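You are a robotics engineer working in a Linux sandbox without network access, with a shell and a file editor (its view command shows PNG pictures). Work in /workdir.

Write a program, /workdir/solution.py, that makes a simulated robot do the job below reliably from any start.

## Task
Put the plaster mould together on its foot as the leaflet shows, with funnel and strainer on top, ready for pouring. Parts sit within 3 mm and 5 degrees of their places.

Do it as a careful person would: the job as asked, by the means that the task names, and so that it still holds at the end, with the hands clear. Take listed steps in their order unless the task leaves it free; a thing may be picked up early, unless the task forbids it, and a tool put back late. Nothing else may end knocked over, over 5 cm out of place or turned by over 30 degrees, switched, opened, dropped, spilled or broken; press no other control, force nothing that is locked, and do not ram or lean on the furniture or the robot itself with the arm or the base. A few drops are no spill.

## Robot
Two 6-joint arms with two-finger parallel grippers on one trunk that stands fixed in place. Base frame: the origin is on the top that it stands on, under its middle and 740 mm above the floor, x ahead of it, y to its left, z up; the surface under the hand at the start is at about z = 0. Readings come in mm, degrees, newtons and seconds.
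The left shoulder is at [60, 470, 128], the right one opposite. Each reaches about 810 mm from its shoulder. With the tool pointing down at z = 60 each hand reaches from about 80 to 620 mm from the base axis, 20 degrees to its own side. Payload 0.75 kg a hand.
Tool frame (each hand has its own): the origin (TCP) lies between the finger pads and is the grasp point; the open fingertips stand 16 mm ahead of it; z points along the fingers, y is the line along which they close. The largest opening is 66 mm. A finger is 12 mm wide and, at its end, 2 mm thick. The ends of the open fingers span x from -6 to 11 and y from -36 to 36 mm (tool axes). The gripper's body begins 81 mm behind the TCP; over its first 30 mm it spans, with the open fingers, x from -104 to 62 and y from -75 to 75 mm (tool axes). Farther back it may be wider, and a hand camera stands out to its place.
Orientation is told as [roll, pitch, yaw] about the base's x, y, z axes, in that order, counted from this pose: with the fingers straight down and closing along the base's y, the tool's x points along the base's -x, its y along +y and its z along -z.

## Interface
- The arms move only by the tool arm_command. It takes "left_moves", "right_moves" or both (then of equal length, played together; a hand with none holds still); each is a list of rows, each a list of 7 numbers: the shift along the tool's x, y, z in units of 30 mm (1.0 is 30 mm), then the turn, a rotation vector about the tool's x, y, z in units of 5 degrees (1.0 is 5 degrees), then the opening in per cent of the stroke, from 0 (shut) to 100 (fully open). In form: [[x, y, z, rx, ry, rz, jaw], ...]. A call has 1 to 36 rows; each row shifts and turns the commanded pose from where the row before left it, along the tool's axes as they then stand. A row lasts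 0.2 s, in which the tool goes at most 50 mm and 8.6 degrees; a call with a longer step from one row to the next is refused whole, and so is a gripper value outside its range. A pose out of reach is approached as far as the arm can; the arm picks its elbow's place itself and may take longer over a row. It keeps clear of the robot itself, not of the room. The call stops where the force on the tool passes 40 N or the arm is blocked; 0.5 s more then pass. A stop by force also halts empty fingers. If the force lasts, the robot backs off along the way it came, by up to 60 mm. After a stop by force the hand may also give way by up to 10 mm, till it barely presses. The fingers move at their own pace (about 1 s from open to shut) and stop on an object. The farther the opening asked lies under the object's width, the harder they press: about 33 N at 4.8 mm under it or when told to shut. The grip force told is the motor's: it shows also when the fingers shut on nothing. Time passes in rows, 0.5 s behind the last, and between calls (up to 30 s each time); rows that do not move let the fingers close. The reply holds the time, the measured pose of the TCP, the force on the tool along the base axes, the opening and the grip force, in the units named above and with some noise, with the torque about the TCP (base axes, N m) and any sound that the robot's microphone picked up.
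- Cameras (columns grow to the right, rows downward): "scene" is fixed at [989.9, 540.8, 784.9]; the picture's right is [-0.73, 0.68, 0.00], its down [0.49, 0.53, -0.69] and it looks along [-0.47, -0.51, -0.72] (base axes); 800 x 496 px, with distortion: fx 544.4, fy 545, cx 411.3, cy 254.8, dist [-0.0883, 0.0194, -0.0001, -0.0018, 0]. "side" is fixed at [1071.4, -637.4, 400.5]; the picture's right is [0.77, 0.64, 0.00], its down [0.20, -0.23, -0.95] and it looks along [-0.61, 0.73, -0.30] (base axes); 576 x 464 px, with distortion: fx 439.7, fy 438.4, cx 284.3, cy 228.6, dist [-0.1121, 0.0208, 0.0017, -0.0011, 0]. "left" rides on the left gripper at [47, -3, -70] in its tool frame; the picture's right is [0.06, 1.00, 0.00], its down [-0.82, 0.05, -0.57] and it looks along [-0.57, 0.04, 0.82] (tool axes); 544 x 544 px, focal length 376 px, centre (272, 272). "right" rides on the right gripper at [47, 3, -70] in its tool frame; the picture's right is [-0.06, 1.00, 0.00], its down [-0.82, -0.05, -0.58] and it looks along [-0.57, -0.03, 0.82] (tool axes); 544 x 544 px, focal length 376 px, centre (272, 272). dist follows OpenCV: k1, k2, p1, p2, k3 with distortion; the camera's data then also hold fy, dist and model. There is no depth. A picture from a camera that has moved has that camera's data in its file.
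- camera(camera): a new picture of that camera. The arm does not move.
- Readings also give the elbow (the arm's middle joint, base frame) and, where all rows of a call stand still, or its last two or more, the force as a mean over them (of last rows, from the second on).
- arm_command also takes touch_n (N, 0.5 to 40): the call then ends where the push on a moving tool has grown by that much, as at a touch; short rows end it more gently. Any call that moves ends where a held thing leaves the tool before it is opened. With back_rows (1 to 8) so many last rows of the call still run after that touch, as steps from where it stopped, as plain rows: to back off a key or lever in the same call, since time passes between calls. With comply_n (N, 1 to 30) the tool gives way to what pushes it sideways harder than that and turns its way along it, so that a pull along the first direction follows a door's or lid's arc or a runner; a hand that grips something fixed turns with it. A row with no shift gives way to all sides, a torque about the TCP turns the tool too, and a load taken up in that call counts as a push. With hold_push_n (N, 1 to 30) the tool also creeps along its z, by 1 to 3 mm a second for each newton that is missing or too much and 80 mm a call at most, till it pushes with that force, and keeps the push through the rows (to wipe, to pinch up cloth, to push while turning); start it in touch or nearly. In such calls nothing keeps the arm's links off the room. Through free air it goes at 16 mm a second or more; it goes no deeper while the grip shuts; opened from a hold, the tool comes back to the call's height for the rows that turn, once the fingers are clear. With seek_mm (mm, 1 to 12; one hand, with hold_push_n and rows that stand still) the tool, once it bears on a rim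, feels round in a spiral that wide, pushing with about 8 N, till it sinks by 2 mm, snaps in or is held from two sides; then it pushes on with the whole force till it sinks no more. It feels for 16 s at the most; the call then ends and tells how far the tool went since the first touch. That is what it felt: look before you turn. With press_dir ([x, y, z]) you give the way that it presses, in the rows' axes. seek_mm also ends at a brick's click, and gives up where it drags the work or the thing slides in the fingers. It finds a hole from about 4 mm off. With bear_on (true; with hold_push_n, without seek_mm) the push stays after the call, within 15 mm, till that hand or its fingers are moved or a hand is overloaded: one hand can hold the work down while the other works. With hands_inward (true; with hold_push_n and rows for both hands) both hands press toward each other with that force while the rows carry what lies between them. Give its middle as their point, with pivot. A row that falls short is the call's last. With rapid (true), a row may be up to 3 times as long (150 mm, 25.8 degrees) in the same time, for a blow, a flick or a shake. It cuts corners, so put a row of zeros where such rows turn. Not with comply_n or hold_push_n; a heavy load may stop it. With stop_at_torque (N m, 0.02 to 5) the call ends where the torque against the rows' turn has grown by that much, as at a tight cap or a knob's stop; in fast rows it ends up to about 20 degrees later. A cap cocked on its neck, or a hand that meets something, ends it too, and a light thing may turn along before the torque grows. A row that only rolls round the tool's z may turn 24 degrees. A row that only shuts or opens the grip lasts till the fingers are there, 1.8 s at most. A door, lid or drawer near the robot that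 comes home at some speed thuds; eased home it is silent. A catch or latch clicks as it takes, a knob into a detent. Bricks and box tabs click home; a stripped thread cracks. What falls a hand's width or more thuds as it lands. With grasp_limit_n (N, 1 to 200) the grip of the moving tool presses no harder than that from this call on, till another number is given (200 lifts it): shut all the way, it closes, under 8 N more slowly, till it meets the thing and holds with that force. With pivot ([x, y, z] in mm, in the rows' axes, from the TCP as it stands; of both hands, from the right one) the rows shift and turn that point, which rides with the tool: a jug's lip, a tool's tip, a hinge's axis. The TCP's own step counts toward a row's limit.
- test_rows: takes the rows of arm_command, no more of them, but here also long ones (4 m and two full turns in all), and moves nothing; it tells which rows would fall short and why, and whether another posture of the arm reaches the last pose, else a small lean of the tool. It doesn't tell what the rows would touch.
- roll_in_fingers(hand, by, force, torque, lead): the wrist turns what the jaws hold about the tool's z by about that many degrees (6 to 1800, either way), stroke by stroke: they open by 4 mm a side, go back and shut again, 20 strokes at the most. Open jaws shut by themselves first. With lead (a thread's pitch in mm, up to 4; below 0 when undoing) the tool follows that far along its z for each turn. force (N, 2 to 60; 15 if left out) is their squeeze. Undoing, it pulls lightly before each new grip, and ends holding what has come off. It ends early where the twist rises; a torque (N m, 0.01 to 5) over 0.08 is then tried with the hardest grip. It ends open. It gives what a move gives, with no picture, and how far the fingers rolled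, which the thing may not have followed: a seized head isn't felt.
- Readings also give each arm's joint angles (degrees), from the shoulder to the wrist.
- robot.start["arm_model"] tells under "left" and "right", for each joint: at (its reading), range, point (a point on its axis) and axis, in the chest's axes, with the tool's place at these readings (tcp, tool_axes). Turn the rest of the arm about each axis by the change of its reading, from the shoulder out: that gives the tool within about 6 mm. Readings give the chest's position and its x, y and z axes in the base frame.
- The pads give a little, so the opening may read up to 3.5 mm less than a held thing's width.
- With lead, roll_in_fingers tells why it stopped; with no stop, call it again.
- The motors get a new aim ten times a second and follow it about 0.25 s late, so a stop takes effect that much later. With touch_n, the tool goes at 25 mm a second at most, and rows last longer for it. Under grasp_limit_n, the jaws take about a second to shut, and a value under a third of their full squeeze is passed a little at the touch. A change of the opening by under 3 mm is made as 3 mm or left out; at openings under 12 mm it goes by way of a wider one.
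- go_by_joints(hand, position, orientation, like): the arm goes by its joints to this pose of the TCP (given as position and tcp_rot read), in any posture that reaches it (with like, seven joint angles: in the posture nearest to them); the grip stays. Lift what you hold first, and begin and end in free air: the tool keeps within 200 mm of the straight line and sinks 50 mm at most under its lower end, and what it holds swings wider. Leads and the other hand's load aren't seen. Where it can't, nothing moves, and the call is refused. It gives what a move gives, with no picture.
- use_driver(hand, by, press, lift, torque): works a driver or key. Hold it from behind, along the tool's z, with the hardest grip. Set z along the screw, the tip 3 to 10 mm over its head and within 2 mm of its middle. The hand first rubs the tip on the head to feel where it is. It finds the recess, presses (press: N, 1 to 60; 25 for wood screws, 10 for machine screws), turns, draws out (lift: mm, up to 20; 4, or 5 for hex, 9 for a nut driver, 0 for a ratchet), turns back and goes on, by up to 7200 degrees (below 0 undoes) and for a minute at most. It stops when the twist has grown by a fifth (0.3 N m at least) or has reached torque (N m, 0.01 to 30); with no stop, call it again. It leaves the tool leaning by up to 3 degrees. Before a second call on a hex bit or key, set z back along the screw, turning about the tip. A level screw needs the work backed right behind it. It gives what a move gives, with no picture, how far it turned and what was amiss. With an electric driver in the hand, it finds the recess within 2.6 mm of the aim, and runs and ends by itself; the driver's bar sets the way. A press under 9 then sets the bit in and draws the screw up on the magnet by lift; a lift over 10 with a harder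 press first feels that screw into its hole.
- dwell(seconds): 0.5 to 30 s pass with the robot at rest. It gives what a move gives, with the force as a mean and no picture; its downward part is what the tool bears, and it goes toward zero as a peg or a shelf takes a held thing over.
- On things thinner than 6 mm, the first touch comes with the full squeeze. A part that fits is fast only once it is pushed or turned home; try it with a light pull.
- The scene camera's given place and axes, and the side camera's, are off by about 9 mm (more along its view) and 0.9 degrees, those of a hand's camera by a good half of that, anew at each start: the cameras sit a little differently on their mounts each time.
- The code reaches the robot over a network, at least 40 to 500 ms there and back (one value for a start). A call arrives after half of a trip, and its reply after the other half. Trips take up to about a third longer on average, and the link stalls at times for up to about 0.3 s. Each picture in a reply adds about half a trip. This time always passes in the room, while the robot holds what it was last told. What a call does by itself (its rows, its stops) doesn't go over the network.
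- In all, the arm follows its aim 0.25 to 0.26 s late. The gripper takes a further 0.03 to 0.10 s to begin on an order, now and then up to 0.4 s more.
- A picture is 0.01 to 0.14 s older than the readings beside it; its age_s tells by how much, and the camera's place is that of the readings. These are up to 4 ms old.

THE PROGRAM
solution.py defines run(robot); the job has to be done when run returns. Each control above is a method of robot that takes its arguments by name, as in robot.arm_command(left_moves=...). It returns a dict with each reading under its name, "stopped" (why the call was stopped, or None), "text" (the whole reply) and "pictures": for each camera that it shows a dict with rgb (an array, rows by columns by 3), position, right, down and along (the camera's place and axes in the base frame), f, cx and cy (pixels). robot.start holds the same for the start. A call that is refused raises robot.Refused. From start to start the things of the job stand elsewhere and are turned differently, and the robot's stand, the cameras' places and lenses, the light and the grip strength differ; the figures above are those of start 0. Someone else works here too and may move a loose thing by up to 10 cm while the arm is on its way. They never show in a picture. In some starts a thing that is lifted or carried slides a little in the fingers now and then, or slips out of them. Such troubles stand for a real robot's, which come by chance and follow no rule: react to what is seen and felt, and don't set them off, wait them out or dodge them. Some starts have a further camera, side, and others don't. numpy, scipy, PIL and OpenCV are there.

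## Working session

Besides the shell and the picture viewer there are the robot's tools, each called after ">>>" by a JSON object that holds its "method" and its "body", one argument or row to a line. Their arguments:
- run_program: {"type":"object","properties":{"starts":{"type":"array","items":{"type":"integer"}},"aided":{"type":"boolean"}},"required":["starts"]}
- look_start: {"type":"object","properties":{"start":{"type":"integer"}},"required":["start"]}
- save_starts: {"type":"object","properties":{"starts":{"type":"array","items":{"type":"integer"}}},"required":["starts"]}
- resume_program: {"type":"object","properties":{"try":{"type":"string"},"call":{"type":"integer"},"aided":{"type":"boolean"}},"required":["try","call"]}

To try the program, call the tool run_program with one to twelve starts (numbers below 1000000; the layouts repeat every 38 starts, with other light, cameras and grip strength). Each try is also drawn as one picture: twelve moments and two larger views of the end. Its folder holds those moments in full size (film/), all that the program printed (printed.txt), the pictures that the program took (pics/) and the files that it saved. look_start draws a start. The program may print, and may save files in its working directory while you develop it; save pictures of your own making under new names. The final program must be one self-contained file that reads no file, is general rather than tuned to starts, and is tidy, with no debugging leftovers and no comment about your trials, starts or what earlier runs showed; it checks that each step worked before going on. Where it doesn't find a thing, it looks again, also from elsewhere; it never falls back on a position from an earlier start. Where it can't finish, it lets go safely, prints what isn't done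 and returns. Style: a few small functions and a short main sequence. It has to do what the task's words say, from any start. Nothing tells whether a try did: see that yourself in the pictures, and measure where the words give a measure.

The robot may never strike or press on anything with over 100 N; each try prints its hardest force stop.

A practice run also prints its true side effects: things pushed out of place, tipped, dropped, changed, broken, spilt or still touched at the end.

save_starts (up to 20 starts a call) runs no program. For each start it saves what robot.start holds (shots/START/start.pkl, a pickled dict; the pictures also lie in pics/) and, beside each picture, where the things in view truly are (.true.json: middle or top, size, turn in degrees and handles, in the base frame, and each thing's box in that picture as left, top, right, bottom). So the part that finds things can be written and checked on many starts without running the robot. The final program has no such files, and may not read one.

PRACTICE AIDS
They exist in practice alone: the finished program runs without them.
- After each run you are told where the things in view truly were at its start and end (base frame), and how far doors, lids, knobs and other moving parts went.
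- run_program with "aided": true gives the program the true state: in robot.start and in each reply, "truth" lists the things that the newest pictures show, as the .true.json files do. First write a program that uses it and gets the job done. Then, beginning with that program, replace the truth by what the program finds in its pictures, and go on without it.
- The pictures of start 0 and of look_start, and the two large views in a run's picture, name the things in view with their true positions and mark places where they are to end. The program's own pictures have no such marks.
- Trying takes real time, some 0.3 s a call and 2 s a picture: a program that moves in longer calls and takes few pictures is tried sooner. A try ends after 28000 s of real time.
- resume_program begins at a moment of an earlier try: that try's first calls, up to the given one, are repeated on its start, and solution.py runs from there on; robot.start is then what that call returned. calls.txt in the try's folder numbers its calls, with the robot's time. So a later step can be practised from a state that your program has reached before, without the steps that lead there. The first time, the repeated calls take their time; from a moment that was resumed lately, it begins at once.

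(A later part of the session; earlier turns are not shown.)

```bash
cd /workdir && cat src/40_arm.py src/50_room.py
```

```text
# ---------------------------------------------------------------- the arms

UPPER_ARM, FOREARM, HAND_LENGTH = 305.94, 300.0, 199.8
ELBOW_BEND = np.array([0, 11.31, -11.31, 0, 0, 0])
JOINT_RANGE = np.array([[-100, -75, 36, -165, 12, -168], [100, 66, 160, 165, 121, 168]])
FRICTION_LEAD = np.array([[-0.12, -1.3, -0.25, -0.2, -0.4, -0.05], [0.15, 0.35, 0.35, 0.05, -0.1, 0.1]])
MOST_TRIM, MOST_SAG = np.array([[0.5, 2.2, 3.0, 1.0, 1.8, 1.0], [0.7, 2.4, 2.0, 1.6, 1.6, 1.6]])
ARM_DOUBT = doubt(0.8, 0.8, 0.8, 3, 3, 2, 8, 8, 4)
MOUNT_DOUBT = doubt(1.2, 1.2, 1.2, 0.3, 0.3, 0.3)
CAMERA_MOUNTS = {"left": make_pose(rotation((-28.09, -26.45, 83.63)), (47.22, -2.81, -69.89)),
                 "right": make_pose(rotation((-26.89, -28.54, 90.22)), (47.47, 2.78, -69.43))}
FULL_OPENING = 66.0
AS_READ = np.zeros(9)


class Trouble(Exception):
    """A step did not work."""


def euler(order, angles):
    turns = Rotation.from_euler(order, angles.reshape(-1, len(order)), degrees=True)
    return turns.as_matrix().reshape(*angles.shape[:-1], 3, 3)


def spread(start, end, count):
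    """So many poses along the straight way from start to end, slow at both ends."""
    step = step_between(start, end, start[:3, 3])
    return np.array([nudged(start, share * step, start[:3, 3]) for share in eased(count)])


def eased(count):
    return np.sin(np.linspace(0, np.pi / 2, count + 1)[1:]) ** 2


class Hand:
    """One arm with its gripper and camera. Poses are true ones: the readings, corrected by the
    arm's error (six joint offsets and a shift of its base), which is learnt from the pictures."""

    def __init__(self, robot, side):
        self.robot, self.side, self.reading = robot, side, robot.start
        self.shoulder = np.add(robot.start["arm_model"][side]["point"][1], robot.start["chest position"])
        self.aim, self.error, self.doubt = self.read_pose, AS_READ, ARM_DOUBT
        self.sag, self.trim = np.zeros(6), np.zeros(6)
        self.opening, self.load, self.grip, self.grasp = FULL_OPENING, None, None, None
        self.last_view, self.other = View(robot.start["pictures"][side]), None
        self.mount = fit_mount(self.last_view, CAMERA_MOUNTS[side], self.width)

    @property
    def width(self):
        return self.reading[self.side + "_width"]

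    @property
    def read_pose(self):
        axes = euler("xyz", np.array(self.reading[self.side + "_tcp_rot"])) * [-1, 1, -1]
        return make_pose(axes, self.reading[self.side + "_position"])

    @property
    def posture(self):
        return self.joints(self.read_pose, AS_READ)

    @property
    def pose(self):
        return self.links(self.posture)[1]

    def joints(self, poses, error=None):
        """The joint readings for tool poses; those of a stretched arm where they are out of reach."""
        error = self.error if error is None else error
        x, y, z = np.moveaxis(poses[..., :3, 3] - HAND_LENGTH * poses[..., :3, 2] - self.shoulder - error[6:], -1, 0)
        swivel, slant = np.arctan2(y, x), np.arctan2(np.hypot(x, y), z)
        reach = np.sqrt(x * x + y * y + z * z).clip(10, UPPER_ARM + FOREARM - 5.5)
        upper = slant - np.arccos((UPPER_ARM ** 2 + reach ** 2 - FOREARM ** 2) / (2 * UPPER_ARM * reach))
        fore = slant + np.arccos((FOREARM ** 2 + reach ** 2 - UPPER_ARM ** 2) / (2 * FOREARM * reach))
        x, y, z = np.moveaxis(poses[..., :3, :3], (-2, -1), (0, 1))
        x, y = x * np.cos(swivel) + y * np.sin(swivel), y * np.cos(swivel) - x * np.sin(swivel)
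        x, z = x * np.cos(fore) - z * np.sin(fore), z * np.cos(fore) + x * np.sin(fore)
        wrist = np.arctan2(y[2], x[2]), np.arccos(z[2].clip(-1, 1)), np.arctan2(z[1], -z[0])
        return np.degrees(np.stack([swivel, upper, fore - upper, *wrist], -1)) - ELBOW_BEND - error[:6]

    def links(self, joints, error=None):
        """The elbow's places and the tool's poses for joint readings."""
        error = self.error if error is None else error
        joints = joints + error[:6] + ELBOW_BEND
        upper = euler("ZY", joints[..., :2])
        fore, elbow = upper @ euler("Y", joints[..., 2:3]), self.shoulder + error[6:] + UPPER_ARM * upper[..., 2]
        poses = np.zeros((*joints.shape[:-1], 4, 4)) + np.eye(4)
        poses[..., :3, :3] = fore @ euler("ZYZ", joints[..., 3:])
        poses[..., :3, 3] = elbow + FOREARM * fore[..., 2] + HAND_LENGTH * poses[..., :3, 2]
        return elbow, poses

    def send(self, aims):
        """Commands these poses, one a row. The way to the first takes more rows if it is long."""
        lead = step_between(self.aim, aims[0], self.aim[:3, 3])
        aims = np.vstack([spread(self.aim, aims[0], int(max(norm(lead[:3]) / 28, norm(lead[3:]) / 5)) + 1), aims[1:]])
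        steps = inv(np.array([self.aim, *aims[:-1]])) @ aims
        jaw = 100 * min(self.opening, FULL_OPENING) / FULL_OPENING
        rows = [[*(step[:3, 3] / 30).tolist(), *(rotation_vector(step) / 5).tolist(), float(jaw)] for step in steps]
        for first in range(0, len(rows), 36):
            self.reading = self.robot.arm_command(**{self.side + "_moves": rows[first:first + 36]})
            self.aim = self.read_pose if self.reading["stopped"] else aims[first:first + 36][-1]
            if self.load:
                self.load.pose = self.pose @ inv(self.grasp)
            if self.reading["stopped"]:
                raise Trouble(self.reading["stopped"].split(";")[0])

    def follow(self, path, free=True):
        """Goes through these postures, each command leading by what friction would hold back.
        What a move in free air falls short by is trimmed out of the next one."""
        side, aims = np.full(6, 0.5), []
        for before, joints in zip([self.posture, *path], path):
            side = np.clip(side + (joints - before) / 0.2, 0, 1)
            aims.append(joints + self.sag + self.trim + FRICTION_LEAD[0] * (1 - side) + FRICTION_LEAD[1] * side)
        self.send(self.links(np.array(aims), AS_READ)[1])
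        if free and norm((self.links(path[-1])[1] - self.pose)[:3, 3]) > 35:
            self.aim = self.read_pose
            raise Trouble(f"the {self.side} arm falls short")
        self.trim = np.clip(self.trim + 0.4 * free * (path[-1] - self.posture).clip(-1, 1), -MOST_TRIM, MOST_TRIM)

    def swing(self, corners):
        """Goes by its joints through these postures. At the end, in free air, the trim tells how the arm sags."""
        path = [self.posture]
        for corner in corners:
            poses = self.links(np.linspace(path[-1], corner, 11))[1]
            steps = np.array([step_between(a, b, a[:3, 3]) for a, b in zip(poses, poses[1:])])
            count = int(10 * max(norm(steps[:, :3], axis=1).max() / 20, norm(steps[:, 3:], axis=1).max() / 4.5)) + 3
            path += list(path[-1] + (corner - path[-1]) * eased(count)[:, None])
        self.follow(np.array(path[1:]))
        self.sag = np.clip(self.sag + self.trim + 0.25 * (path[-1] - self.posture).clip(-2, 2), -MOST_SAG, MOST_SAG)
        self.trim = np.zeros(6)

    def slide(self, goal, pace=10.0, free=True):
        """Goes straight to the goal, by about pace mm a row."""
        step = step_between(self.pose, goal, self.pose[:3, 3])
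        count = int(max(norm(step[:3]) / pace, norm(step[3:]) / 3)) + 3
        self.follow(self.joints(spread(self.pose, goal, count)), free)

    def settle(self, goal, within=1.4):
        """Goes to a goal in free air, and again if it fell a little short."""
        for attempt in range(3):
            self.slide(goal)
            if not within < norm((goal - self.pose)[:3, 3] * [1, 1, 0.45]) < (7 if attempt else np.inf):
                break

    def set_opening(self, opening):
        self.opening = opening
        self.send(np.array([self.aim] * 7))

    def view(self):
        """A new picture, with the place of its camera as far as the arm's error is known."""
        view = View(self.robot.camera(camera=self.side)["pictures"][self.side])
        posture = self.joints(view.pose @ inv(CAMERA_MOUNTS[self.side]), AS_READ)
        view.pose = view.expected = self.links(posture)[1] @ self.mount
        variants = [self.links(posture, self.error + step)[1] @ self.mount for step in np.eye(9) / 10]
        view.slope = 10 * np.array([step_between(view.pose, variant, view.pivot) for variant in variants]).T
        view.doubt = view.slope @ self.doubt @ view.slope.T + MOUNT_DOUBT
        view.blockers = [Thing(Gripper(self.width, 1.5), inv(self.mount)),
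                         Thing(Gripper(self.other.width, 3), inv(view.pose) @ self.other.pose)]
        self.last_view = view
        return view

    def learn(self, view):
        """Corrects the arm's error by a view that was fitted to things of known pose."""
        gain = self.doubt @ view.slope.T @ inv(view.doubt)
        self.error = self.error + gain @ step_between(view.expected, view.pose, view.expected[:3, 3])
        self.doubt = self.doubt - gain @ (view.doubt - view.doubt_left[:6, :6]) @ gain.T + 0.004 * ARM_DOUBT


# ---------------------------------------------------------------- keeping clear

HAND_BOXES = np.array([[(-104, -75, -135), (62, 75, -81)], [(30, -22, -95), (66, 22, -56)]], float)
HAND_CORNERS = np.array([np.where([k & 1, k & 2, k & 4], high, low) for low, high in HAND_BOXES for k in range(8)])
LIFTS = [rise * np.array([0, -1 - fold, 2 * fold, 0, -fold, 0]) for rise in (4, 8, 13, 19, 27) for fold in (0, 0.8)]


class Bench:
    """The two hands, the parts found so far, and those of them that are built into the mould."""

    def __init__(self, robot):
        self.robot, self.hands = robot, [Hand(robot, "left"), Hand(robot, "right")]
        self.hands[0].other, self.hands[1].other = self.hands[::-1]
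        self.things, self.built = [], []
        self.spots, self.boards = set(), set()    # grid places of bare table and of boards
        self.middle, self.lost = 0.0, None        # the y of the foot; where a part went missing
        self.votes = -0.01 * norm(LEAFLET_GUESSES[:, :2, 3] - (290, 0), axis=1)
        self.checked = True                       # the mould has been inspected since its last change
        self.setbacks, self.searched = 0, False   # the troubles of this step; a search of it was in vain
        self.chance = np.random.default_rng(0)

    @property
    def leaflet(self):
        return LEAFLET_GUESSES[self.votes.argmax()]

    @property
    def foot(self):
        return self.built[0]

    @property
    def loose(self):
        return [thing for thing in self.things if thing not in self.built + [hand.load for hand in self.hands]]

    def forget(self, thing):
        """Drops a part that is no longer where it was thought to be, unless a hand has it."""
        if thing in self.loose:
            self.things.remove(thing)
            self.lost = thing.pivot

    def whims(self, count):
        """Small random costs, which grow with the setbacks, so that what failed is done another way."""
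        return self.chance.random(count) * min(1.5, 0.4 * self.setbacks)

    def obstacles(self, hand, skip=()):
        """Points to keep clear of, each followed by the room to leave round it: the leaflet, the
        parts and, if a hand is given, the other arm."""
        card = on_card(np.linspace(-1, 1, 15)[:, None] * (LEAFLET_HALF_WIDTH + 15), np.linspace(0, LEAFLET_HEIGHT, 10))
        groups = [roomy(apply(self.leaflet, card), 5)]
        groups += [roomy(apply(thing.pose, thing.shape.sparse), 0) for thing in self.things
                   if thing not in skip and not (hand and thing is hand.load)]
        return np.vstack(groups + ([arm_points(hand.other, hand.other.pose)] if hand else []))


def roomy(points, room):
    return np.insert(np.array(points, float), 3, room, axis=1)


def arm_points(hand, pose):
    body = [(x, y, z) for x in np.linspace(-104, 62, 5) for y in np.linspace(-75, 75, 5) for z in (-81, -135)]
    body += [(x, y, z) for x in (-25, 25) for y in (-45, 45) for z in (-45, -190)] + [(55, 0, -56)]
    forearm = np.linspace(hand.links(hand.joints(pose))[0], apply(pose, (0, 0, -HAND_LENGTH)), 8)
    return np.vstack([roomy(apply(pose, body), 12), roomy(apply(pose, fingertips(hand.width)), 0), roomy(forearm, 60)])


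def fingertips(opening):
    return np.array([(x, side * (opening / 2 + 2), 16) for x in (-1.4, 8.6) for side in (-1, 1)])


def box_gap(points, low, high):
    return np.maximum(low - points, points - high).max(-1)


def rod_gap(points, starts, ends):
    ways, offsets = (ends - starts)[:, None], points - starts[:, None]
    share = np.clip((offsets * ways).sum(-1) / (ways ** 2).sum(-1), 0, 1)
    return norm(offsets - share[..., None] * ways, axis=-1)


def clearance(hand, joints, opening, obstacles):
    """For each posture, how far the arm, its gripper and its load stay from obstacles and boards."""
    elbows, poses = hand.links(joints)
    wrists, points = poses[:, :3, 3] - HAND_LENGTH * poses[:, :3, 2], obstacles[:, :3]
    local = (points - poses[:, None, :3, 3]) @ poses[:, :3, :3]
    x, back, out = local[..., 0], 16 - local[..., 2], abs(local[..., 1]) - np.reshape(opening, (-1, 1)) / 2
    gaps = [np.max([-back, back - 100, -out, out - 2 - 0.45 * back, -1.4 - 0.36 * back - x, x - 8.6 - 0.25 * back], 0),
            box_gap(local, (-45, -45, -230), (45, 45, -81)), rod_gap(points, elbows, wrists) - 45]
    gaps += [box_gap(local, *box) for box in HAND_BOXES]
    if hand.load:
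        hull = hand.load.shape.hull
        gaps.append(box_gap(apply(hand.grasp, local), hull.min(0), hull.max(0)))
    lowest = np.minimum((poses[:, 2, :3] @ HAND_CORNERS.T).min(1) + poses[:, 2, 3], wrists[:, 2] - 45)
    return np.minimum((np.min(gaps, 0) - obstacles[:, 3]).min(1), lowest - BOARD_TOP + 4)


def joint_margin(joints):
    return np.minimum(joints - JOINT_RANGE[0], JOINT_RANGE[1] - joints).min(-1)


def way_clearance(hand, corners, obstacles):
    """How far a way through these postures stays from everything, with more room asked in its middle."""
    counts = [int(abs(b - a).dot([1, 1, 0.8, 0.4, 0.4, 0.25]) / 3) + 2 for a, b in zip(corners, corners[1:])]
    joints = np.vstack([np.linspace(a, b, n) for a, b, n in zip(corners, corners[1:], counts)])
    gaps, poses = clearance(hand, joints, max(hand.width, 1), obstacles), hand.links(joints)[1]
    low = apply(inv(hand.grasp), hand.load.shape.sparse) if hand.load else fingertips(hand.width)
    gaps = np.minimum(gaps, (poses[:, 2, :3] @ low.T).min(1) + poses[:, 2, 3] - BOARD_TOP + 4)
    from_ends = [gaps[end] - 3 + 0.12 * norm(poses[:, :3, 3] - poses[end, :3, 3], axis=1) for end in (0, -1)]
    return (gaps - np.minimum(np.minimum(*from_ends), 16)).min()


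def plain_ways(start, end):
    """Ways from one posture to another: straight, then lifted more and more."""
    yield [start, end]
    for up in LIFTS:
        yield from ([start, start + up, end + up, end], [start, start + up, end], [start, end + up, end])


def ways(bench, hand, end):
    """Ways to a posture, the plain ones before the roundabout ones. A load that is far out is first
    drawn in from the table's edge."""
    start, out = hand.posture, hand.load.pivot[0] - bench.foot.pivot[0] if hand.load else 0
    if out > 90:
        yield from ([start, *way] for way in plain_ways(hand.joints(shift(20 - out, 0, 10) @ hand.pose), end))
    yield from plain_ways(start, end)
    for up in 12 * LIFTS:
        between = (start + end) / 2 + 1.5 * up + bench.chance.normal(0, [18, 14, 14, 20, 20, 20])
        yield [start, start + up, between, end + up, end]


def travel(bench, hand, *goals):
    """Takes the hand to the first of the goals that a clear way leads to. The other hand makes
    room if it is in the way."""
    other = hand.other
    for last_chance in (bool(other.load) or np.allclose(goals[0], home(hand)), True):
        obstacles, room = bench.obstacles(hand), 3 if last_chance else 10 if hand.load else 55
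        for end in hand.joints(np.array(goals)):
            if clearance(hand, end[None], hand.width, arm_points(other, other.pose))[0] > room:
                for corners in ways(bench, hand, end):
                    if joint_margin(np.array(corners[1:])).min() > -5 and way_clearance(hand, corners, obstacles) >= 0:
                        return hand.swing(corners[1:])
        if last_chance:
            raise Trouble(f"no clear way for the {hand.side} arm")
        travel(bench, other, home(other))


def looking(hand, eye, target, roll=0, top=UP):
    """The tool pose with the camera at the eye and aimed at the target."""
    along = unit(np.subtract(target, eye))
    right = unit(np.cross(along, top))
    return make_pose(np.column_stack([right, np.cross(along, right), along]), eye) @ turn("z", roll) @ inv(hand.mount)


def overhead(hand, x, y):
    """The pose nearest to a place from which the camera looks down on it."""
    for back in range(0, 200, 25):
        eye = np.array([x - back, y + back * np.sign(hand.shoulder[1] - y), 410])
        for roll in (0, 15, -15, 30, -30):
            pose = looking(hand, eye, (x + 30, y, 0), roll, top=(1, 0, 0))
            if joint_margin(hand.joints(pose)) > 3:
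                return pose
    raise Trouble(f"the {hand.side} hand cannot look there")


def home(hand):
    return overhead(hand, 400, 0.8 * hand.shoulder[1])


def viewpoints(bench, hand, thing, tools):
    """The poses from which the hand's camera best sees a thing and the mould, while the other
    hand is at any of the tool poses. The far ones come last."""
    centre = (thing.pivot + [*bench.foot.pivot[:2], thing.pivot[2] / 2]) / 2
    eyes = [apply(shift(*centre) @ turn("z", azimuth) @ turn("y", -rise), (distance, 0, 0))
            for azimuth in range(0, 360, 15)
            for rise, distance in ((22, 215), (35, 215), (48, 230), (30, 270), (32, 330))]
    poses = np.array([[looking(hand, eye, centre, roll) for roll in range(0, 360, 45)] for eye in eyes])
    joints = hand.joints(poses)
    obstacles = np.vstack([bench.obstacles(hand), roomy(apply(thing.pose, thing.shape.sparse), 25)]
                          + [arm_points(hand.other, tool) for tool in tools])
    ease = np.minimum(joint_margin(joints), 15) - 0.03 * abs(joints - hand.posture)[..., 3:].sum(-1)
    reachable = joint_margin(joints) > 3
    reachable[reachable] = clearance(hand, joints[reachable], FULL_OPENING, obstacles) > 20
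    ease[~reachable] = -np.inf
    view, options = copy.copy(hand.last_view), []
    for row in np.flatnonzero(reachable.any(1)):
        pose = poses[row, ease[row].argmax()]
        view.pose = pose @ hand.mount
        view.blockers = [Thing(Gripper(FULL_OPENING, 2), inv(hand.mount)),
                         Thing(Gripper(35, 3), inv(view.pose) @ tools[0])]
        seen = [len(visible_edges(view, t, [thing, *bench.built], every=4)) for t in (thing, bench.foot)]
        steepness, distance = np.clip(unit(eyes[row] - thing.pivot)[2], 0.1, 0.62), norm(eyes[row] - centre)
        merit = seen[0] * seen[1] ** 0.3 * steepness * (60 + ease[row].max()) / (distance if distance < 300 else 800)
        options.append((merit / (1 + bench.whims(1)[0]), pose))
    if not options:
        raise Trouble(f"the {hand.side} hand has nowhere to look from")
    return [pose for _, pose in sorted(options, key=lambda option: -option[0])[:8]]
```

```bash
cd /workdir && cat src/55_grips.py src/70_skills.py src/90_main.py
```

```text
# ---------------------------------------------------------------- choosing grips and routes

# A grip's poses are the tool's in the part's frame: on closing, once it holds, and on the way in.
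Grip = namedtuple("Grip", "pose held width opening lead_in cost seats")
Route = namedtuple("Route", "cost hand grip path kind")
NO_ROUTE, cost_of = Route(np.inf, None, None, None, None), attrgetter("cost")
STAND_OFF, LIFT = 45, 25
DETOUR_COST, SECOND_DETOUR_COST, DEAD_END_COST = 1.5, 6, 20


def pinches(frames, leans, depth, width, cost=0.0, seats=True):
    """Grips that come along the z of each frame, close along its y and lean about that. The
    fingertips go depth beyond the frame's origin."""
    poses = [(frame @ turn("y", lean) @ turn("z", flip) @ shift(-3.6, 0, depth - 16), lean)
             for frame in frames for lean in leans for flip in (0, 180)]
    return [Grip(pose, pose, width, min(width + 16, FULL_OPENING), pose @ shift(z=-26), cost + (lean / 30) ** 2, seats)
            for pose, lean in poses]


def across(azimuth, radius, z):
    """A frame that looks down on a part and closes along its radius."""
    return turn("z", azimuth) @ shift(radius, 0, z) @ turn("x", 180) @ turn("z", 90)


def astride(azimuth, radius, z):
    """A frame that looks down on a lug or handle and closes across it."""
    return turn("z", azimuth) @ shift(radius, 0, z) @ turn("y", 180)


def edge_grips(side, roll, depth):
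    """Grips for a wall on its back: they come down steeply on one edge, and it rolls into line."""
    frame, cost = across(45 * side, 41.5, 37), roll / 20 + (6 - depth) / 3
    grips = pinches([frame @ turn("y", 90 * side)], range(-60, 61, 12), depth, 19, cost, seats=False)
    steeper = nudged(np.eye(4), np.array([0, 0, 0, 0, 0, roll * side]), frame[:3, 3])
    return [grip._replace(pose=steeper @ grip.pose, lead_in=steeper @ grip.lead_in, opening=40) for grip in grips]


def scoop_grips(end, width, cost):
    """Grips for a wall on its face: one fingertip slides along the table and under one of its ends,
    which tips up into line."""
    tip = shift(11.4, 0, 45) @ end @ shift(z=30.5)
    grips = pinches([tip @ turn("y", 31) @ across(0, FULL_OPENING / 2, 0)], [0], 0, width, cost, seats=False)
    held = pinches([tip @ across(0, width / 2 + 5.5, 0)], [0], 0, width)
    return [grip._replace(held=level.pose, lead_in=shift(*apply(end, (3, 0, 18))) @ grip.pose, opening=FULL_OPENING)
            for grip, level in zip(grips, held)]


FLIP = turn("x", 180)
SCOOPS = scoop_grips(np.eye(4), 31, 5) + scoop_grips(FLIP, 33, 6)
DRAGS = [grip for roll in (-24, -12, 0, 12, 24) for z in (18, 36, 54) for grip in pinches(
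    [turn("z", roll) @ shift(46, 0, z) @ turn("y", -90)], range(-45, 46, 15), 0, 46, abs(roll) / 20 + abs(z - 36) / 50)]
GRIPS = {
    WALL: [grip for a in range(-14, 15, 7) for lean in range(-42, 43, 6)
           for grip in pinches([across(a, 30.6, 83)], [lean], 11.5 - (lean / 27) ** 2, 33, (a / 20) ** 2)]
    + [grip for side in (-1, 1) for roll, depth in ((0, 6), (15, 6), (28, 6), (33, 1))
       for grip in edge_grips(side, roll, depth)] + SCOOPS,
    HOOP: pinches([astride(a, 63, 9) for a in (0, 180)], range(-9, 55, 9), 3, 13.5)
    + pinches([across(a, 49.2, 18) for a in (45, 90, 135, 225, 270, 315)], (-20, 0, 20), 9, 2.4, 2, seats=False),
    COLLAR: pinches([across(a, 0, 20) for a in range(0, 360, 15)], (0, 12, 24, 36, 48), 4, 58)
    + pinches([across(a, 0, 17) @ FLIP for a in range(0, 360, 15)], (0, 24, 48, 70, 90), 4, 58, seats=False),
    FUNNEL: pinches([across(a, 39, 60) for a in range(0, 360, 30)], range(-48, 49, 12), 6, 4)
    + pinches([across(a, 0, 9) @ FLIP for a in range(0, 360, 30)], (0, 20, 40, 60, 80), 4, 26.8, seats=False),
    STRAINER: pinches([astride(0, 58, 18)], range(-36, 55, 9), 3, 11.8)
    + pinches([across(a, 37.7, 14) for a in range(60, 301, 60)], (-20, 0, 20), 7, 11, 2, seats=False)
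    + pinches([astride(0, 82, 17) @ FLIP], range(-45, 46, 15), 2, 11.8, seats=False),
}


def grip_costs(hand, shape, paths, grips, obstacles, slack=0):
    """What it costs to bring a shape along each of the paths by each of the grips; inf where the
    hand cannot follow a path, or has no room at its end. A hand that has made its grip is allowed
    more slack."""
    slack += 4 * bool(hand.load)
    grasps, openings = np.array([grip.pose for grip in grips]), np.array([grip.opening for grip in grips])
    poses, *before = np.swapaxes(paths, 0, 1)[::-1, :, None]
    tools = poses @ grasps
    joints = hand.joints(np.array([tools, tools @ shift(z=-STAND_OFF), *(pose @ grasps for pose in before)]))
    margin = joint_margin(joints).min(0)
    floors = (poses[..., 2, :3] @ shape.hull.T).min(-1) + poses[..., 2, 3]
    tips = tools[..., 2, :] @ (3.6, 0, 16, 1) - 5 * abs(tools[..., 2, 0]) - (openings / 2 + 2) * abs(tools[..., 2, 1])
    costs = np.where((margin > -slack) & (tips > floors - 1 - slack / 2), np.maximum(0, 1 - margin / 12), np.inf)
    rows, columns = np.nonzero(np.isfinite(costs))
    bare = copy.copy(hand)
    bare.load = None
    for first in range(0, len(rows), 100):
        row, column = rows[first:first + 100], columns[first:first + 100]
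        gap = np.minimum(*(clearance(bare, stage[row, column], openings[column], obstacles) for stage in joints[:2]))
        costs[row, column] += np.where(gap > 4 - slack, np.maximum(0, 1 - gap / 20), np.inf)
    return costs


def cheapest(hand, shape, paths, grips, costs, obstacles):
    """For each path, the cheapest of the grips with their costs that also serves for it, and that cost."""
    usable = np.flatnonzero(np.isfinite(costs))
    if not len(usable):
        return [None] * len(paths), np.full(len(paths), np.inf)
    held = [grips[k]._replace(pose=grips[k].held) for k in usable]
    totals = grip_costs(hand, shape, paths, held, obstacles) + costs[usable]
    return [grips[k] for k in usable[totals.argmin(1)]], totals.min(1)


def from_above(pose):
    return [shift(z=LIFT) @ pose, pose]


def stages(bench, thing, kind):
    """The poses in which a thing may change grips, the nearest to the mould first: level or upright
    in the air, at rest on the bare table, or put aside in any way."""
    shape = thing.shape
    if kind == "air":
        places = [(x, bench.middle + y, z) for x in (400, 470) for y in (-170, -90, 0, 90, 170) for z in (160, 230)]
        turns = [turn("z", yaw) @ turn("y", 90) @ turn("z", spin)
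                 for yaw in (-110, -70, 70, 110) for spin in (0, 90, 180, 270)]
        turns += [turn("z", yaw) for yaw in range(0, 360, 30)]
    else:
        places = sorted(bench.spots)
        rests = [thing.pose, np.eye(4), *shape.rests] if kind == "aside" else shape.rests[:1]
        turns = [turn("z", yaw) @ shape.grounded(rest) for rest in rests for yaw in range(0, 360, 15 * len(rests))]
    others, chosen = bench.obstacles(None, [thing])[:, :3], []
    room = norm(apply(turns[0], shape.hull)[:, :2], axis=1).max() + 16
    for place in sorted(places, key=lambda place: norm(place - bench.foot.pivot) + 0.3 * norm(place - thing.pivot)):
        gap = norm((others - place)[:, :2], axis=1)[others[:, 2] > place[2] - 70].min(initial=999)
        if gap > room and all(norm(np.subtract(place, old)) > 35 for old in chosen):
            chosen.append(place)
    return [shift(*place) @ pose for place in chosen[:20] for pose in turns]


def onward(route, shape, finishes, obstacles):
    """What it costs to take a shape on from the end of a route. finishes tells, for each hand, what
    each grip costs from there."""
    if route.kind == "air":
        taker, giver = route.hand.other, arm_points(route.hand, route.path[-1] @ route.grip.held)
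        return cheapest(taker, shape, [route.path], GRIPS[shape], finishes[taker], np.vstack([obstacles, giver]))[1][0]
    return min(DEAD_END_COST, *(cheapest(hand, shape, [route.path], GRIPS[shape], costs, obstacles)[1][0]
                                for hand, costs in finishes.items()))


def detour(bench, thing, kind, starts, finishes):
    """The cheapest route to a change of grips. starts holds each hand's grips and what they cost so far."""
    paths, obstacles = [from_above(pose) for pose in stages(bench, thing, kind)], bench.obstacles(None, [thing])
    extra = DETOUR_COST + np.linspace(0, 0.7, len(paths)) + bench.whims(len(paths))
    best, routes = NO_ROUTE, []
    for hand, grips, costs in starts if paths else ():
        chosen, totals = cheapest(hand, thing.shape, paths, grips, costs, obstacles)
        routes += [Route(cost, hand, grip, path, kind) for cost, grip, path in zip(totals + extra, chosen, paths)]
    for route in sorted(routes, key=cost_of):
        if route.cost + min(DEAD_END_COST, *(costs.min() for costs in finishes.values())) < best.cost:
            total = route.cost + onward(route, thing.shape, finishes, obstacles)
            best = min(best, route._replace(cost=total), key=cost_of)
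    return best


def lying_costs(bench, lies, floor, obstacles):
    """What it costs to scoop up a wall that lies on its face at each x, y and yaw."""
    poses = np.array([[shift(x, y, floor) @ turn("z", yaw) @ WALL.rests[2]] for x, y, yaw in lies])
    return np.min([grip_costs(hand, WALL, poses, SCOOPS, obstacles) for hand in bench.hands], (0, 2))


def awkwardness(bench, thing, lies, obstacles):
    """How ill each x, y and yaw suits a wall on its face: at worst, how far it is from one that suits."""
    spots = sorted(bench.spots, key=lambda spot: norm(thing.pivot - spot))[:80:2]
    goals = np.array([(x, y, yaw) for x, y, _ in spots for yaw in range(0, 360, 15)])
    ways = goals - lies[:, None]
    onwards = norm(ways[..., :2], axis=2) / 50 + abs(wrap(ways[..., 2])) / 30 + lying_costs(bench, goals, 0, obstacles)
    return np.minimum(onwards.min(1).clip(0, 20) + 1.5, lying_costs(bench, lies, floor_under(thing), obstacles))


def harmless(path, obstacles):
    """Whether a lying wall comes no closer to the obstacles along a path than is safe or than it is."""
    gaps = [box_gap(apply(inv(pose), obstacles[:, :3])[:, 1:], (-44, 0), (44, 90)).min() for pose in path]
    return min(gaps) > min(gaps[0] - 1, 5)


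def drags(bench, thing):
    """Each hand's route that drags a wall on its face toward where it can be scooped up."""
    obstacles, yaw = surroundings(bench, thing, bench.hands[0]), bearing(-thing.pose[:3, 2])
    moves = np.array([(*apply(turn("z", yaw + way + bend * length / 2), (length, 0, 0)), 0, 0, bend * length)
                      for way in range(0, 360, 30) for length in (40, 70) for bend in (-1, -0.5, 0, 0.5, 1)])
    paths = np.array([[nudged(thing.pose, share * move, thing.pivot) for share in np.linspace(0, 1, 7)]
                      for move in moves])
    safe = [harmless(path, obstacles) for path in paths]
    lies = [(*thing.pivot[:2], yaw) + share * move[[0, 1, 5]] for move in moves[safe] for share in (0.6, 0.8, 0.95)]
    effort = awkwardness(bench, thing, np.array(lies), obstacles).reshape(-1, 3).sum(1) + bench.whims(sum(safe))
    paths = paths[safe]
    for hand in bench.hands:
        rolls = hand.joints(paths[:, [0, -1], None] @ np.array([grip.pose for grip in DRAGS]))[..., 5]
        before = grip_costs(hand, WALL, [from_above(thing.pose)], DRAGS, obstacles) + [grip.cost for grip in DRAGS]
        during = np.maximum(*(grip_costs(hand, WALL, part, DRAGS, obstacles) for part in (paths[:, :4], paths)))
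        costs = np.where(abs(rolls[:, 1] - rolls[:, 0]) < 180, before + during + effort[:, None], np.inf)
        path, grip = np.unravel_index(costs.argmin(), costs.shape)
        yield Route(costs.min(), hand, DRAGS[grip], paths[path], "drag")


def floor_under(thing):
    return apply(thing.pose, thing.shape.hull)[:, 2].min()


def on_mould(bench, thing):
    return thing in bench.loose and norm((thing.pivot - bench.foot.pivot)[:2]) < 50


def surroundings(bench, thing, hand):
    """What to keep clear of in gripping a thing, its neighbours in more detail. A wall that lies on
    the table is gripped so low that the boards count too."""
    skip = [thing, *bench.built] if on_mould(bench, thing) else [thing]
    groups = [bench.obstacles(hand if hand.other.load else None, skip)]
    groups += [roomy(apply(other.pose, other.shape.dense), 0) for other in bench.things
               if other not in skip and norm(other.pivot - thing.pivot) < 140]
    floor = floor_under(thing)
    if thing.shape is WALL and tilt_of(thing.pose) > 45 and floor < BOARD_TOP / 2:
        groups += [(x, y, floor + BOARD_TOP, 0) for x, y, _ in bench.boards if norm(thing.pivot[:2] - (x, y)) < 220]
    return np.vstack(groups)


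def drops(bench, grips, seat):
    """For each grip, how far over the seat a part has to be let go for the fingers to stay clear of
    the mould; inf if that is too far."""
    skin = np.vstack([apply(inv(seat) @ place_of(bench, thing), thing.shape.skin) for thing in bench.built[-2:]])

    def clear(grip, drop):
        return not Gripper(grip.width, 0).contains(apply(inv(shift(z=drop - 1) @ grip.held), skin)).any()

    return np.array([next((drop for drop in (0, 1.5, 3) if grip.seats and clear(grip, drop)), np.inf)
                     for grip in grips])


def plan(bench, thing, paths, kinds=("seat", "table", "air"), handing_over=False):
    """The cheapest route for a thing: by one of the paths into its seat, or to a change of grips."""
    shape, grips, beside = thing.shape, GRIPS[thing.shape], bench.obstacles(None, [thing, *bench.built])
    own = np.array([grip.cost for grip in grips]) + bench.whims(len(grips))
    holders, routes = [hand for hand in bench.hands if hand.load is thing], [NO_ROUTE]
    misfit = drops(bench, grips, paths[0][-1]) / 2
    if holders and not handing_over:
        starts = [(hand, [hand.grip._replace(held=hand.grasp)], np.zeros(1)) for hand in holders]
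        misfit_now = drops(bench, [holders[0].grip], paths[0][-1]) / 2
    else:
        misfit_now, lift = misfit, [from_above(thing.pose)]
        starts = [(hand, grips, own + grip_costs(hand, shape, lift, grips, surroundings(bench, thing, hand))[0])
                  for hand in bench.hands if not hand.load]
    for kind in kinds:
        if kind == "seat":
            for hand, choice, costs in starts:
                chosen, totals = cheapest(hand, shape, paths, choice, costs + misfit_now, beside)
                routes.append(Route(totals.min(), hand, chosen[totals.argmin()], paths[totals.argmin()], kind))
        else:
            most = SECOND_DETOUR_COST if kind == "air" else np.inf
            finishes = {hand: own + misfit + grip_costs(hand, shape, paths, grips, beside).min(0, initial=most)
                        for hand in bench.hands}
            routes.append(detour(bench, thing, kind, starts, finishes))
        best = min(routes, key=cost_of)
        if best.cost < (3 + bench.setbacks / 2 if kind == "seat" and not holders else DEAD_END_COST):
            break
    if not best.hand and not holders and shape is WALL and thing.pose[2, 0] > 0.75 and bench.spots:
< truncated lines 254-266 >
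...load.shape.name} is not in the fingers")


def close_in(bench, hand, thing, grip):
    """Brings the open fingers round a thing, under the hand's own camera."""
    hand.opening = FULL_OPENING
    travel(bench, hand, thing.pose @ grip.pose @ shift(z=-STAND_OFF))
    expected = thing.pivot
    for reach, stage in ((25, grip.lead_in), (8, grip.pose), (3, grip.pose), (3, grip.pose)):
        seen = sight(bench, hand.view(), thing, reach) and thing.score > 0.56 - 0.04 * bench.setbacks
        if not seen or norm(thing.pivot - expected) > 22 + 4 * bench.setbacks:
            bench.forget(thing)
            raise Trouble(f"the {thing.shape.name} is not where it was")
        if np.isinf(grip_costs(hand, thing.shape, [[thing.pose]], [grip], surroundings(bench, thing, hand), 6)):
            raise Trouble(f"the {thing.shape.name} does not lie as it seemed")
        if norm((thing.pose @ grip.pose - hand.pose)[:3, 3]) < 2:
            break
        hand.opening = grip.opening if stage is grip.pose else FULL_OPENING
        hand.settle(thing.pose @ stage)


def take(bench, hand, thing, grip):
    """Grips a thing and lifts it, or takes it over from the other hand."""
    close_in(bench, hand, thing, grip)
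    grasp = inv(thing.pose) @ hand.pose @ inv(grip.pose) @ grip.held
    hand.set_opening(0)
    hand.load, hand.grip, hand.grasp = thing, grip, grasp
    check_hold(hand)
    if hand.other.load is thing:
        let_go(hand.other)
    else:
        hand.slide(shift(z=LIFT if grip.held is grip.pose else 3 * LIFT) @ hand.pose)
    check_hold(hand)
    see_hold(bench, hand, hand.view(), *((5, 4) if grip.held is grip.pose else (15, 12)))


def let_go(hand):
    hand.set_opening(min(hand.width + 14, FULL_OPENING))
    hand.load = None
    hand.slide(hand.pose @ shift(z=-STAND_OFF), pace=8)


def set_down(bench, hand, path):
    """Stands the load on the table, lowering it till the arm no longer follows."""
    travel(bench, hand, path[0] @ hand.grasp)
    check_hold(hand)
    see_hold(bench, hand, hand.view(), 8)
    hand.settle(shift(z=11) @ path[-1] @ hand.grasp, 2)
    if hand.load.pose[2, 3] > path[-1][2, 3] + 21:
        bench.spots -= spots_near(bench, hand.load.pivot, 70)
        raise Trouble(f"something lies where the {hand.load.shape.name} is to stand")
    for height in range(3, -22, -4):
        tool = shift(z=height) @ path[-1] @ hand.grasp
        hand.slide(tool, pace=3, free=False)
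        if hand.pose[2, 3] > tool[2, 3] + 5:
            break
    let_go(hand)


def drag(bench, thing, route):
    """Moves a wall that lies on its face, pressing on it with the fingertips astride its back."""
    hand = route.hand
    close_in(bench, hand, thing, route.grip)
    bench.forget(thing)
    pressing = thing.pose @ shift(-19) @ route.grip.pose
    hand.slide(pressing, pace=4, free=False)
    move = step_between(route.path[0], route.path[-1], thing.pivot)
    hand.follow(hand.joints(np.array([nudged(pressing, share * move, thing.pivot) for share in eased(24)])), free=False)
    hand.opening = FULL_OPENING
    hand.slide(shift(z=STAND_OFF) @ hand.pose)


def miss(thing, goal):
    """How far a part is from the goal, in the goal's axes: mm at its middle, then degrees."""
    step = step_between(np.eye(4), inv(goal) @ thing.pose, thing.shape.middle)
    if not thing.shape.spin:
        step[3:] = np.degrees(np.cross(UP, (inv(goal) @ thing.pose)[:3, 2]))
    return step


def steer(bench, hand, goal, within):
    """Brings the load to a pose in free air, under the other hand's camera."""
    for attempt in range(7):
        if joint_margin(hand.joints(goal @ hand.grasp)) < -6:
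            break
        hand.settle(goal @ hand.grasp)
        check_hold(hand)
        watch(bench, hand, 6)
        if norm(miss(hand.load, goal) * [1, 1, 0.3, 0.7, 0.7, 0.6]) < within + 0.15 * attempt:
            return
    raise Trouble(f"the {hand.load.shape.name} cannot be brought over its seat")


def lower_in(bench, hand, seat, depth):
    """Lowers the load into its seat, which holds it once it is within depth of the bottom. Where it
    comes down off centre or is caught on the rim, it is raised a little and centred anew."""
    push, lead = 1.0, np.zeros(2)
    for attempt in range(6):
        hand.slide(seat @ shift(*lead, -push) @ hand.grasp, pace=3, free=False)
        check_hold(hand)
        watch(bench, hand, 6)
        off = miss(hand.load, seat)
        centred = norm(off[:2]) < 1.6 + 0.3 * attempt and norm(off[3:]) < 2.5 + 0.5 * attempt
        if centred and off[2] < (min(2.5, depth) if attempt < 3 else depth):
            return
        if centred and off[2] < max(depth, 5):
            push = min(push + min(off[2], 4), 9)
        else:
            push, lead = min(push + 1, 4), np.clip(lead - 0.5 * off[:2], -1.5, 1.5)
            steer(bench, hand, shift(z=off[2] + 4) @ seat, 1.4)
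    raise Trouble(f"the {hand.load.shape.name} does not go into its seat")


def fit_in(bench, hand, path, step):
    """Brings the load along the path into its seat while the other hand watches, and lets go."""
    thing, seat = hand.load, path[-1]
    tools = [pose @ hand.grasp for pose in (path[-2], path[0], seat)] + [seat @ hand.grasp @ shift(z=-STAND_OFF)]
    if norm(miss(thing, seat)[:2]) < 10 and norm(miss(thing, seat)[3:]) < 25:
        path = [thing.pose, *path[-2:]]
    else:
        travel(bench, hand, path[0] @ hand.grasp)
    hand.other.opening = FULL_OPENING
    travel(bench, hand.other, *viewpoints(bench, hand.other, Thing(thing.shape, path[-2]), tools))
    locate(bench, hand.other, 25)
    check_hold(hand)
    watch(bench, hand, 20)
    for pose in path[1:-1]:
        steer(bench, hand, pose, 1.4 if pose is path[-2] else 2.6)
    drop = drops(bench, [hand.grip], seat)[0]
    lower_in(bench, hand, shift(z=drop) @ seat, step.depth - drop)
    thing.step = step
    bench.built.append(thing)
    bench.checked = False
    let_go(hand)
    thing.pose = shift(z=seat[2, 3] - thing.pose[2, 3]) @ thing.pose


def back_off(bench, hand):
    """Frees a hand from where trouble left it. A load is lifted, or forgotten if it is gone."""
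    hand.set_opening(hand.opening)
    if hand.load and not holds(hand):
        thing, hand.load = hand.load, None
        bench.forget(thing)
    if hand.load:
        if hand.pose[2, 3] < 240:
            hand.slide(shift(z=LIFT) @ hand.pose, free=False)
        see_hold(bench, hand, hand.view(), 10)
    elif hand.opening < FULL_OPENING or clearance(hand, hand.posture[None], hand.width, bench.obstacles(hand))[0] < 12:
        let_go(hand)
        hand.opening = FULL_OPENING


# ---------------------------------------------------------------- the job

# A step's part sits at a height and turn on the foot, sinks by depth into its seat, and comes in by one of the entries.
Step = namedtuple("Step", "shape azimuth height depth entries")
SIDEWAYS = [[(48, 34 * side, 28), (14, 3 * side, 20), (0.8, 0, 18)] for side in (-1, 0, 1)]
STEPS = [Step(WALL, 120, 20, 6, SIDEWAYS),
         Step(WALL, 240, 20, 6, SIDEWAYS),
         Step(WALL, 0, 20, 6, SIDEWAYS),
         Step(HOOP, 90, 86, 16, [[(0, 0, 52), (0, 0, 32)]]),
         Step(COLLAR, 0, 103.4, 3.5, [[(0, 0, 34), (0, 0, 14)]]),
         Step(FUNNEL, 0, 113.6, 12, [[(0, 0, 46), (0, 0, 28)]]),
         Step(STRAINER, 90, 167, 7, [[(0, 0, 38), (0, 0, 19)]])]
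MOST_TROUBLES = 30
TROUBLES = Trouble, ValueError, IndexError    # the last two: a fit or plan had nothing to work on


def steps_left(bench):
    return [step for step in STEPS if all(thing.step is not step for thing in bench.built)]


def places(bench, step):
    """The poses that the leaflet allows the part of a step."""
    return [bench.foot.pose @ shift(z=step.height) @ turn("z", step.azimuth + spin)
            for spin in range(0, 360, step.shape.spin or 15)]


def place_of(bench, thing):
    return min(places(bench, thing.step), key=lambda place: norm(place - thing.pose)) if thing.step else thing.pose


def paths_to(bench, step):
    """The ways into the seat of a step. A wall follows the walls already there, with a little room."""
    turns = [miss(thing, place_of(bench, thing))[5] for thing in bench.built if thing.shape is step.shape]
    room = 0.4 if step.shape is WALL and len(turns) < 2 else 0
    give = turn("z", np.clip(sum(turns) / max(len(turns), 1), -2, 2)) @ shift(room)
    return [[place @ give @ shift(*offset) for offset in [*entry, (0, 0, 0)]]
            for place in places(bench, step) for entry in step.entries]


def first_route(bench, step, paths):
    """The part to use for a step, and its route."""
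    held = [hand.load for hand in bench.hands if hand.load]
    if not held:
        survey(bench, step)
    spare = held or spares(bench, step)
    for thing in sorted(spare, key=lambda thing: norm(thing.pivot - apply(paths[0][-1], step.shape.middle))):
        route = plan(bench, thing, paths)
        if route.hand:
            return thing, route
    for thing in spare:
        bench.forget(thing)
    raise Trouble(f"no grip takes the {step.shape.name} to its place")


def put_aside(bench, thing):
    """Stands a part on the table, from a hand or from the mould."""
    paths = paths_to(bench, next(step for step in steps_left(bench) if step.shape is thing.shape))
    while (route := plan(bench, thing, paths, ("table", "aside"))).hand:
        if route.hand.load is thing:
            return set_down(bench, route.hand, route.path)
        take(bench, route.hand, thing, route.grip)
    raise Trouble(f"the {thing.shape.name} cannot be put aside")


def install(bench, step):
    """Takes a part, changes grips as often as its route asks, and puts it into its seat."""
    paths = paths_to(bench, step)
    for thing in sorted(bench.loose, key=lambda thing: -thing.pivot[2]):
        if thing.shape is not step.shape and on_mould(bench, thing):
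            put_aside(bench, thing)
    thing, route = first_route(bench, step, paths)
    for _ in range(10):
        hand, handing_over = route.hand, False
        if not hand:
            break
        if route.kind == "drag":
            drag(bench, thing, route)
            thing, route = first_route(bench, step, paths)
            continue
        if hand.load is not thing:
            take(bench, hand, thing, route.grip)
        elif route.kind == "table":
            set_down(bench, hand, route.path)
        elif route.kind == "air":
            travel(bench, hand, route.path[-1] @ hand.grasp)
            check_hold(hand)
            handing_over = True
        else:
            return fit_in(bench, hand, route.path, step)
        route = plan(bench, thing, paths, handing_over=handing_over)
    raise Trouble(f"no grip takes the {step.shape.name} to its place")


def astray(bench, thing):
    """Whether a built part is seen to be out of its place. One that lies on top is held to a closer measure."""
    off = miss(thing, place_of(bench, thing))
    on_top = thing is bench.built[-1] and thing.shape not in (WALL, HOOP)
    play = min(1.9 + 0.3 * bench.setbacks, 2.8) if on_top else 3
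    return thing.seen > 60 and (thing.score < 0.42 or norm(off[:2]) > play or abs(off[2]) > 2.2 or norm(off[3:]) > 4)


def misplaced(bench):
    """The built parts that are out of their places, by the last view from each hand."""
    wrong = bench.built[1:]
    for _ in range(2):
        measure(bench, wrong)
        wrong = [thing for thing in bench.built[1:] if astray(bench, thing)]
    return wrong


def loosen(bench, wrong):
    """Counts the wrong parts as loose again, with all that is stacked on them. Walls stay as they
    are once the hoop holds them."""
    hooped = any(thing.shape is HOOP for thing in bench.built)
    lowest = min([thing.step.height for thing in wrong if thing.shape not in (WALL, HOOP)], default=np.inf)
    free = [thing for thing in bench.built[1:]
            if thing.step.height > lowest or thing in wrong and not (hooped and thing.shape is WALL)]
    for thing in free:
        bench.built.remove(thing)
        thing.step = None
        if not any(sight(bench, hand.last_view, thing, 20, 10) for hand in bench.hands):
            bench.forget(thing)
    return free


def inspect(bench):
    """Checks the mould, looking again from elsewhere in case of doubt. Gives the parts that are out
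    of their places and cannot be got at."""
    wrong = []
    if not all(take_bearings(bench, hand, hand.view(), 8) for hand in bench.hands) or misplaced(bench):
        for hand in bench.hands:
            hand.opening = FULL_OPENING
            travel(bench, hand, *viewpoints(bench, hand, bench.built[-1], [hand.other.pose]))
            locate(bench, hand, 25)
        wrong = misplaced(bench)
    bench.checked = True
    if loosen(bench, wrong):
        raise Trouble("not in place: " + ", ".join(thing.shape.name for thing in wrong))
    return wrong


def attempt(bench, action, *arguments):
    """Does something that the job can go on without."""
    try:
        action(bench, *arguments)
    except (*TROUBLES, bench.robot.Refused) as trouble:
        print("Trouble:", trouble)


def empty_hands(bench):
    for hand in bench.hands:
        if hand.load:
            put_aside(bench, hand.load)


def recover(bench, trouble):
    bench.setbacks += 1
    bench.searched |= isinstance(trouble, NotFound)
    for hand in bench.hands:
        attempt(bench, back_off, hand)
    if isinstance(trouble, MouldAstray):
        find_mould(bench)
    if bench.setbacks % 4 == 0:
        empty_hands(bench)


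def assemble(bench):
    """Does the steps that are left. Gives the parts that are out of place and cannot be got at."""
    if not bench.built:
        find_foot(bench)
    while True:
        if bench.checked:
            install(bench, steps_left(bench)[0])
        wrong, bench.setbacks, bench.searched = inspect(bench), 0, False
        if not steps_left(bench):
            return wrong


def persevere(bench):
    """Goes on with the assembly after each trouble, while there is hope. Gives what is not done."""
    last = None
    for _ in range(MOST_TROUBLES):
        try:
            if last:
                recover(bench, last)
            return [thing.shape.name for thing in assemble(bench)]
        except (*TROUBLES, bench.robot.Refused) as trouble:
            print("Trouble:", trouble)
            last = trouble
            if bench.searched and isinstance(trouble, NotFound):
                break
    return [step.shape.name for step in steps_left(bench)] or ["the last check"]


def withdraw(bench):
    """Puts down what is still held and takes both hands clear."""
    for hand in bench.hands:
        if hand.load:
            attempt(bench, back_off, hand)
    attempt(bench, empty_hands)
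    for hand in 2 * bench.hands:
        attempt(bench, travel, hand, home(hand))


def run(robot):
    bench = Bench(robot)
    undone = persevere(bench)
    withdraw(bench)
    print("Not done: " + ", ".join(undone) if undone else "The mould is ready for pouring.")
```

```bash
cd /workdir && sed -n 236,300p runs/042_start444/calls.txt | cut -c1-200; ls runs/042_start444/pics | sed -n 60,200p | grep png | tr '\n' ' '
```

```text
236 606.3 s arm_command
237 606.5 s camera
238 608.4 s arm_command
239 608.6 s camera
240 610.4 s arm_command
241 610.6 s camera
242 613.2 s arm_command
243 614.9 s arm_command
244 615.0 s camera
245 626.1 s arm_command
246 630.2 s arm_command
247 637.0 s arm_command
248 637.1 s camera
249 638.8 s arm_command
250 639.0 s camera
251 640.9 s arm_command
252 641.0 s camera
253 643.8 s arm_command
254 646.0 s arm_command
255 648.3 s arm_command
256 648.5 s camera
257 650.9 s arm_command
258 659.3 s arm_command
259 664.7 s arm_command
260 664.9 s camera
261 666.6 s arm_command
262 667.9 s arm_command
263 668.0 s camera
264 669.9 s arm_command
265 670.1 s camera
266 677.1 s arm_command
267 684.0 s arm_command
268 686.3 s arm_command
269 688.4 s arm_command
270 688.5 s camera
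271 691.0 s arm_command
272 697.9 s arm_command
273 700.0 s arm_command
274 702.3 s arm_command
275 709.2 s arm_command
276 709.3 s camera
277 716.6 s arm_command
278 723.5 s arm_command
279 725.9 s arm_command
280 727.6 s arm_command
281 734.5 s arm_command
282 734.6 s camera
283 737.1 s arm_command
284 744.0 s arm_command
285 746.2 s arm_command
286 747.8 s arm_command
287 754.7 s arm_command
288 754.8 s camera
289 757.3 s arm_command
290 764.2 s arm_command
291 766.5 s arm_command
292 769.2 s arm_command
293 771.5 s arm_command
294 773.7 s arm_command
295 776.0 s arm_command
296 778.1 s arm_command
297 780.3 s arm_command
298 782.6 s arm_command
299 789.3 s arm_command
300 789.4 s camera
107_right.png 111_right.png 113_right.png 116_right.png 121_right.png 135_left.png 139_left.png 141_left.png 144_left.png 151_right.png 152_right.png 155_right.png 157_right.png 160_right.png 162_right.png 164_right.png 167_left.png 168_right.png 172_right.png 174_right.png 178_right.png 181_right.png 186_right.png 198_left.png 201_left.png 203_left.png 206_left.png 211_right.png 212_right.png 215_right.png 217_right.png 219_right.png 222_left.png 223_right.png 227_left.png 230_left.png 232_left.png 234_left.png 237_left.png 240_right.png 241_right.png 244_right.png 247_right.png 250_left.png 251_right.png 254_left.png 258_left.png 260_left.png 263_left.png 267_right.png 268_right.png 270_right.png 272_right.png 275_left.png 276_right.png 278_left.png 280_left.png 283_left.png 286_left.png 290_right.png 292_right.png 294_right.png 299_right.png 303_left.png 306_left.png 308_left.png 314_left.png 320_left.png 327_left.png 333_left.png 346_left.png 
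```

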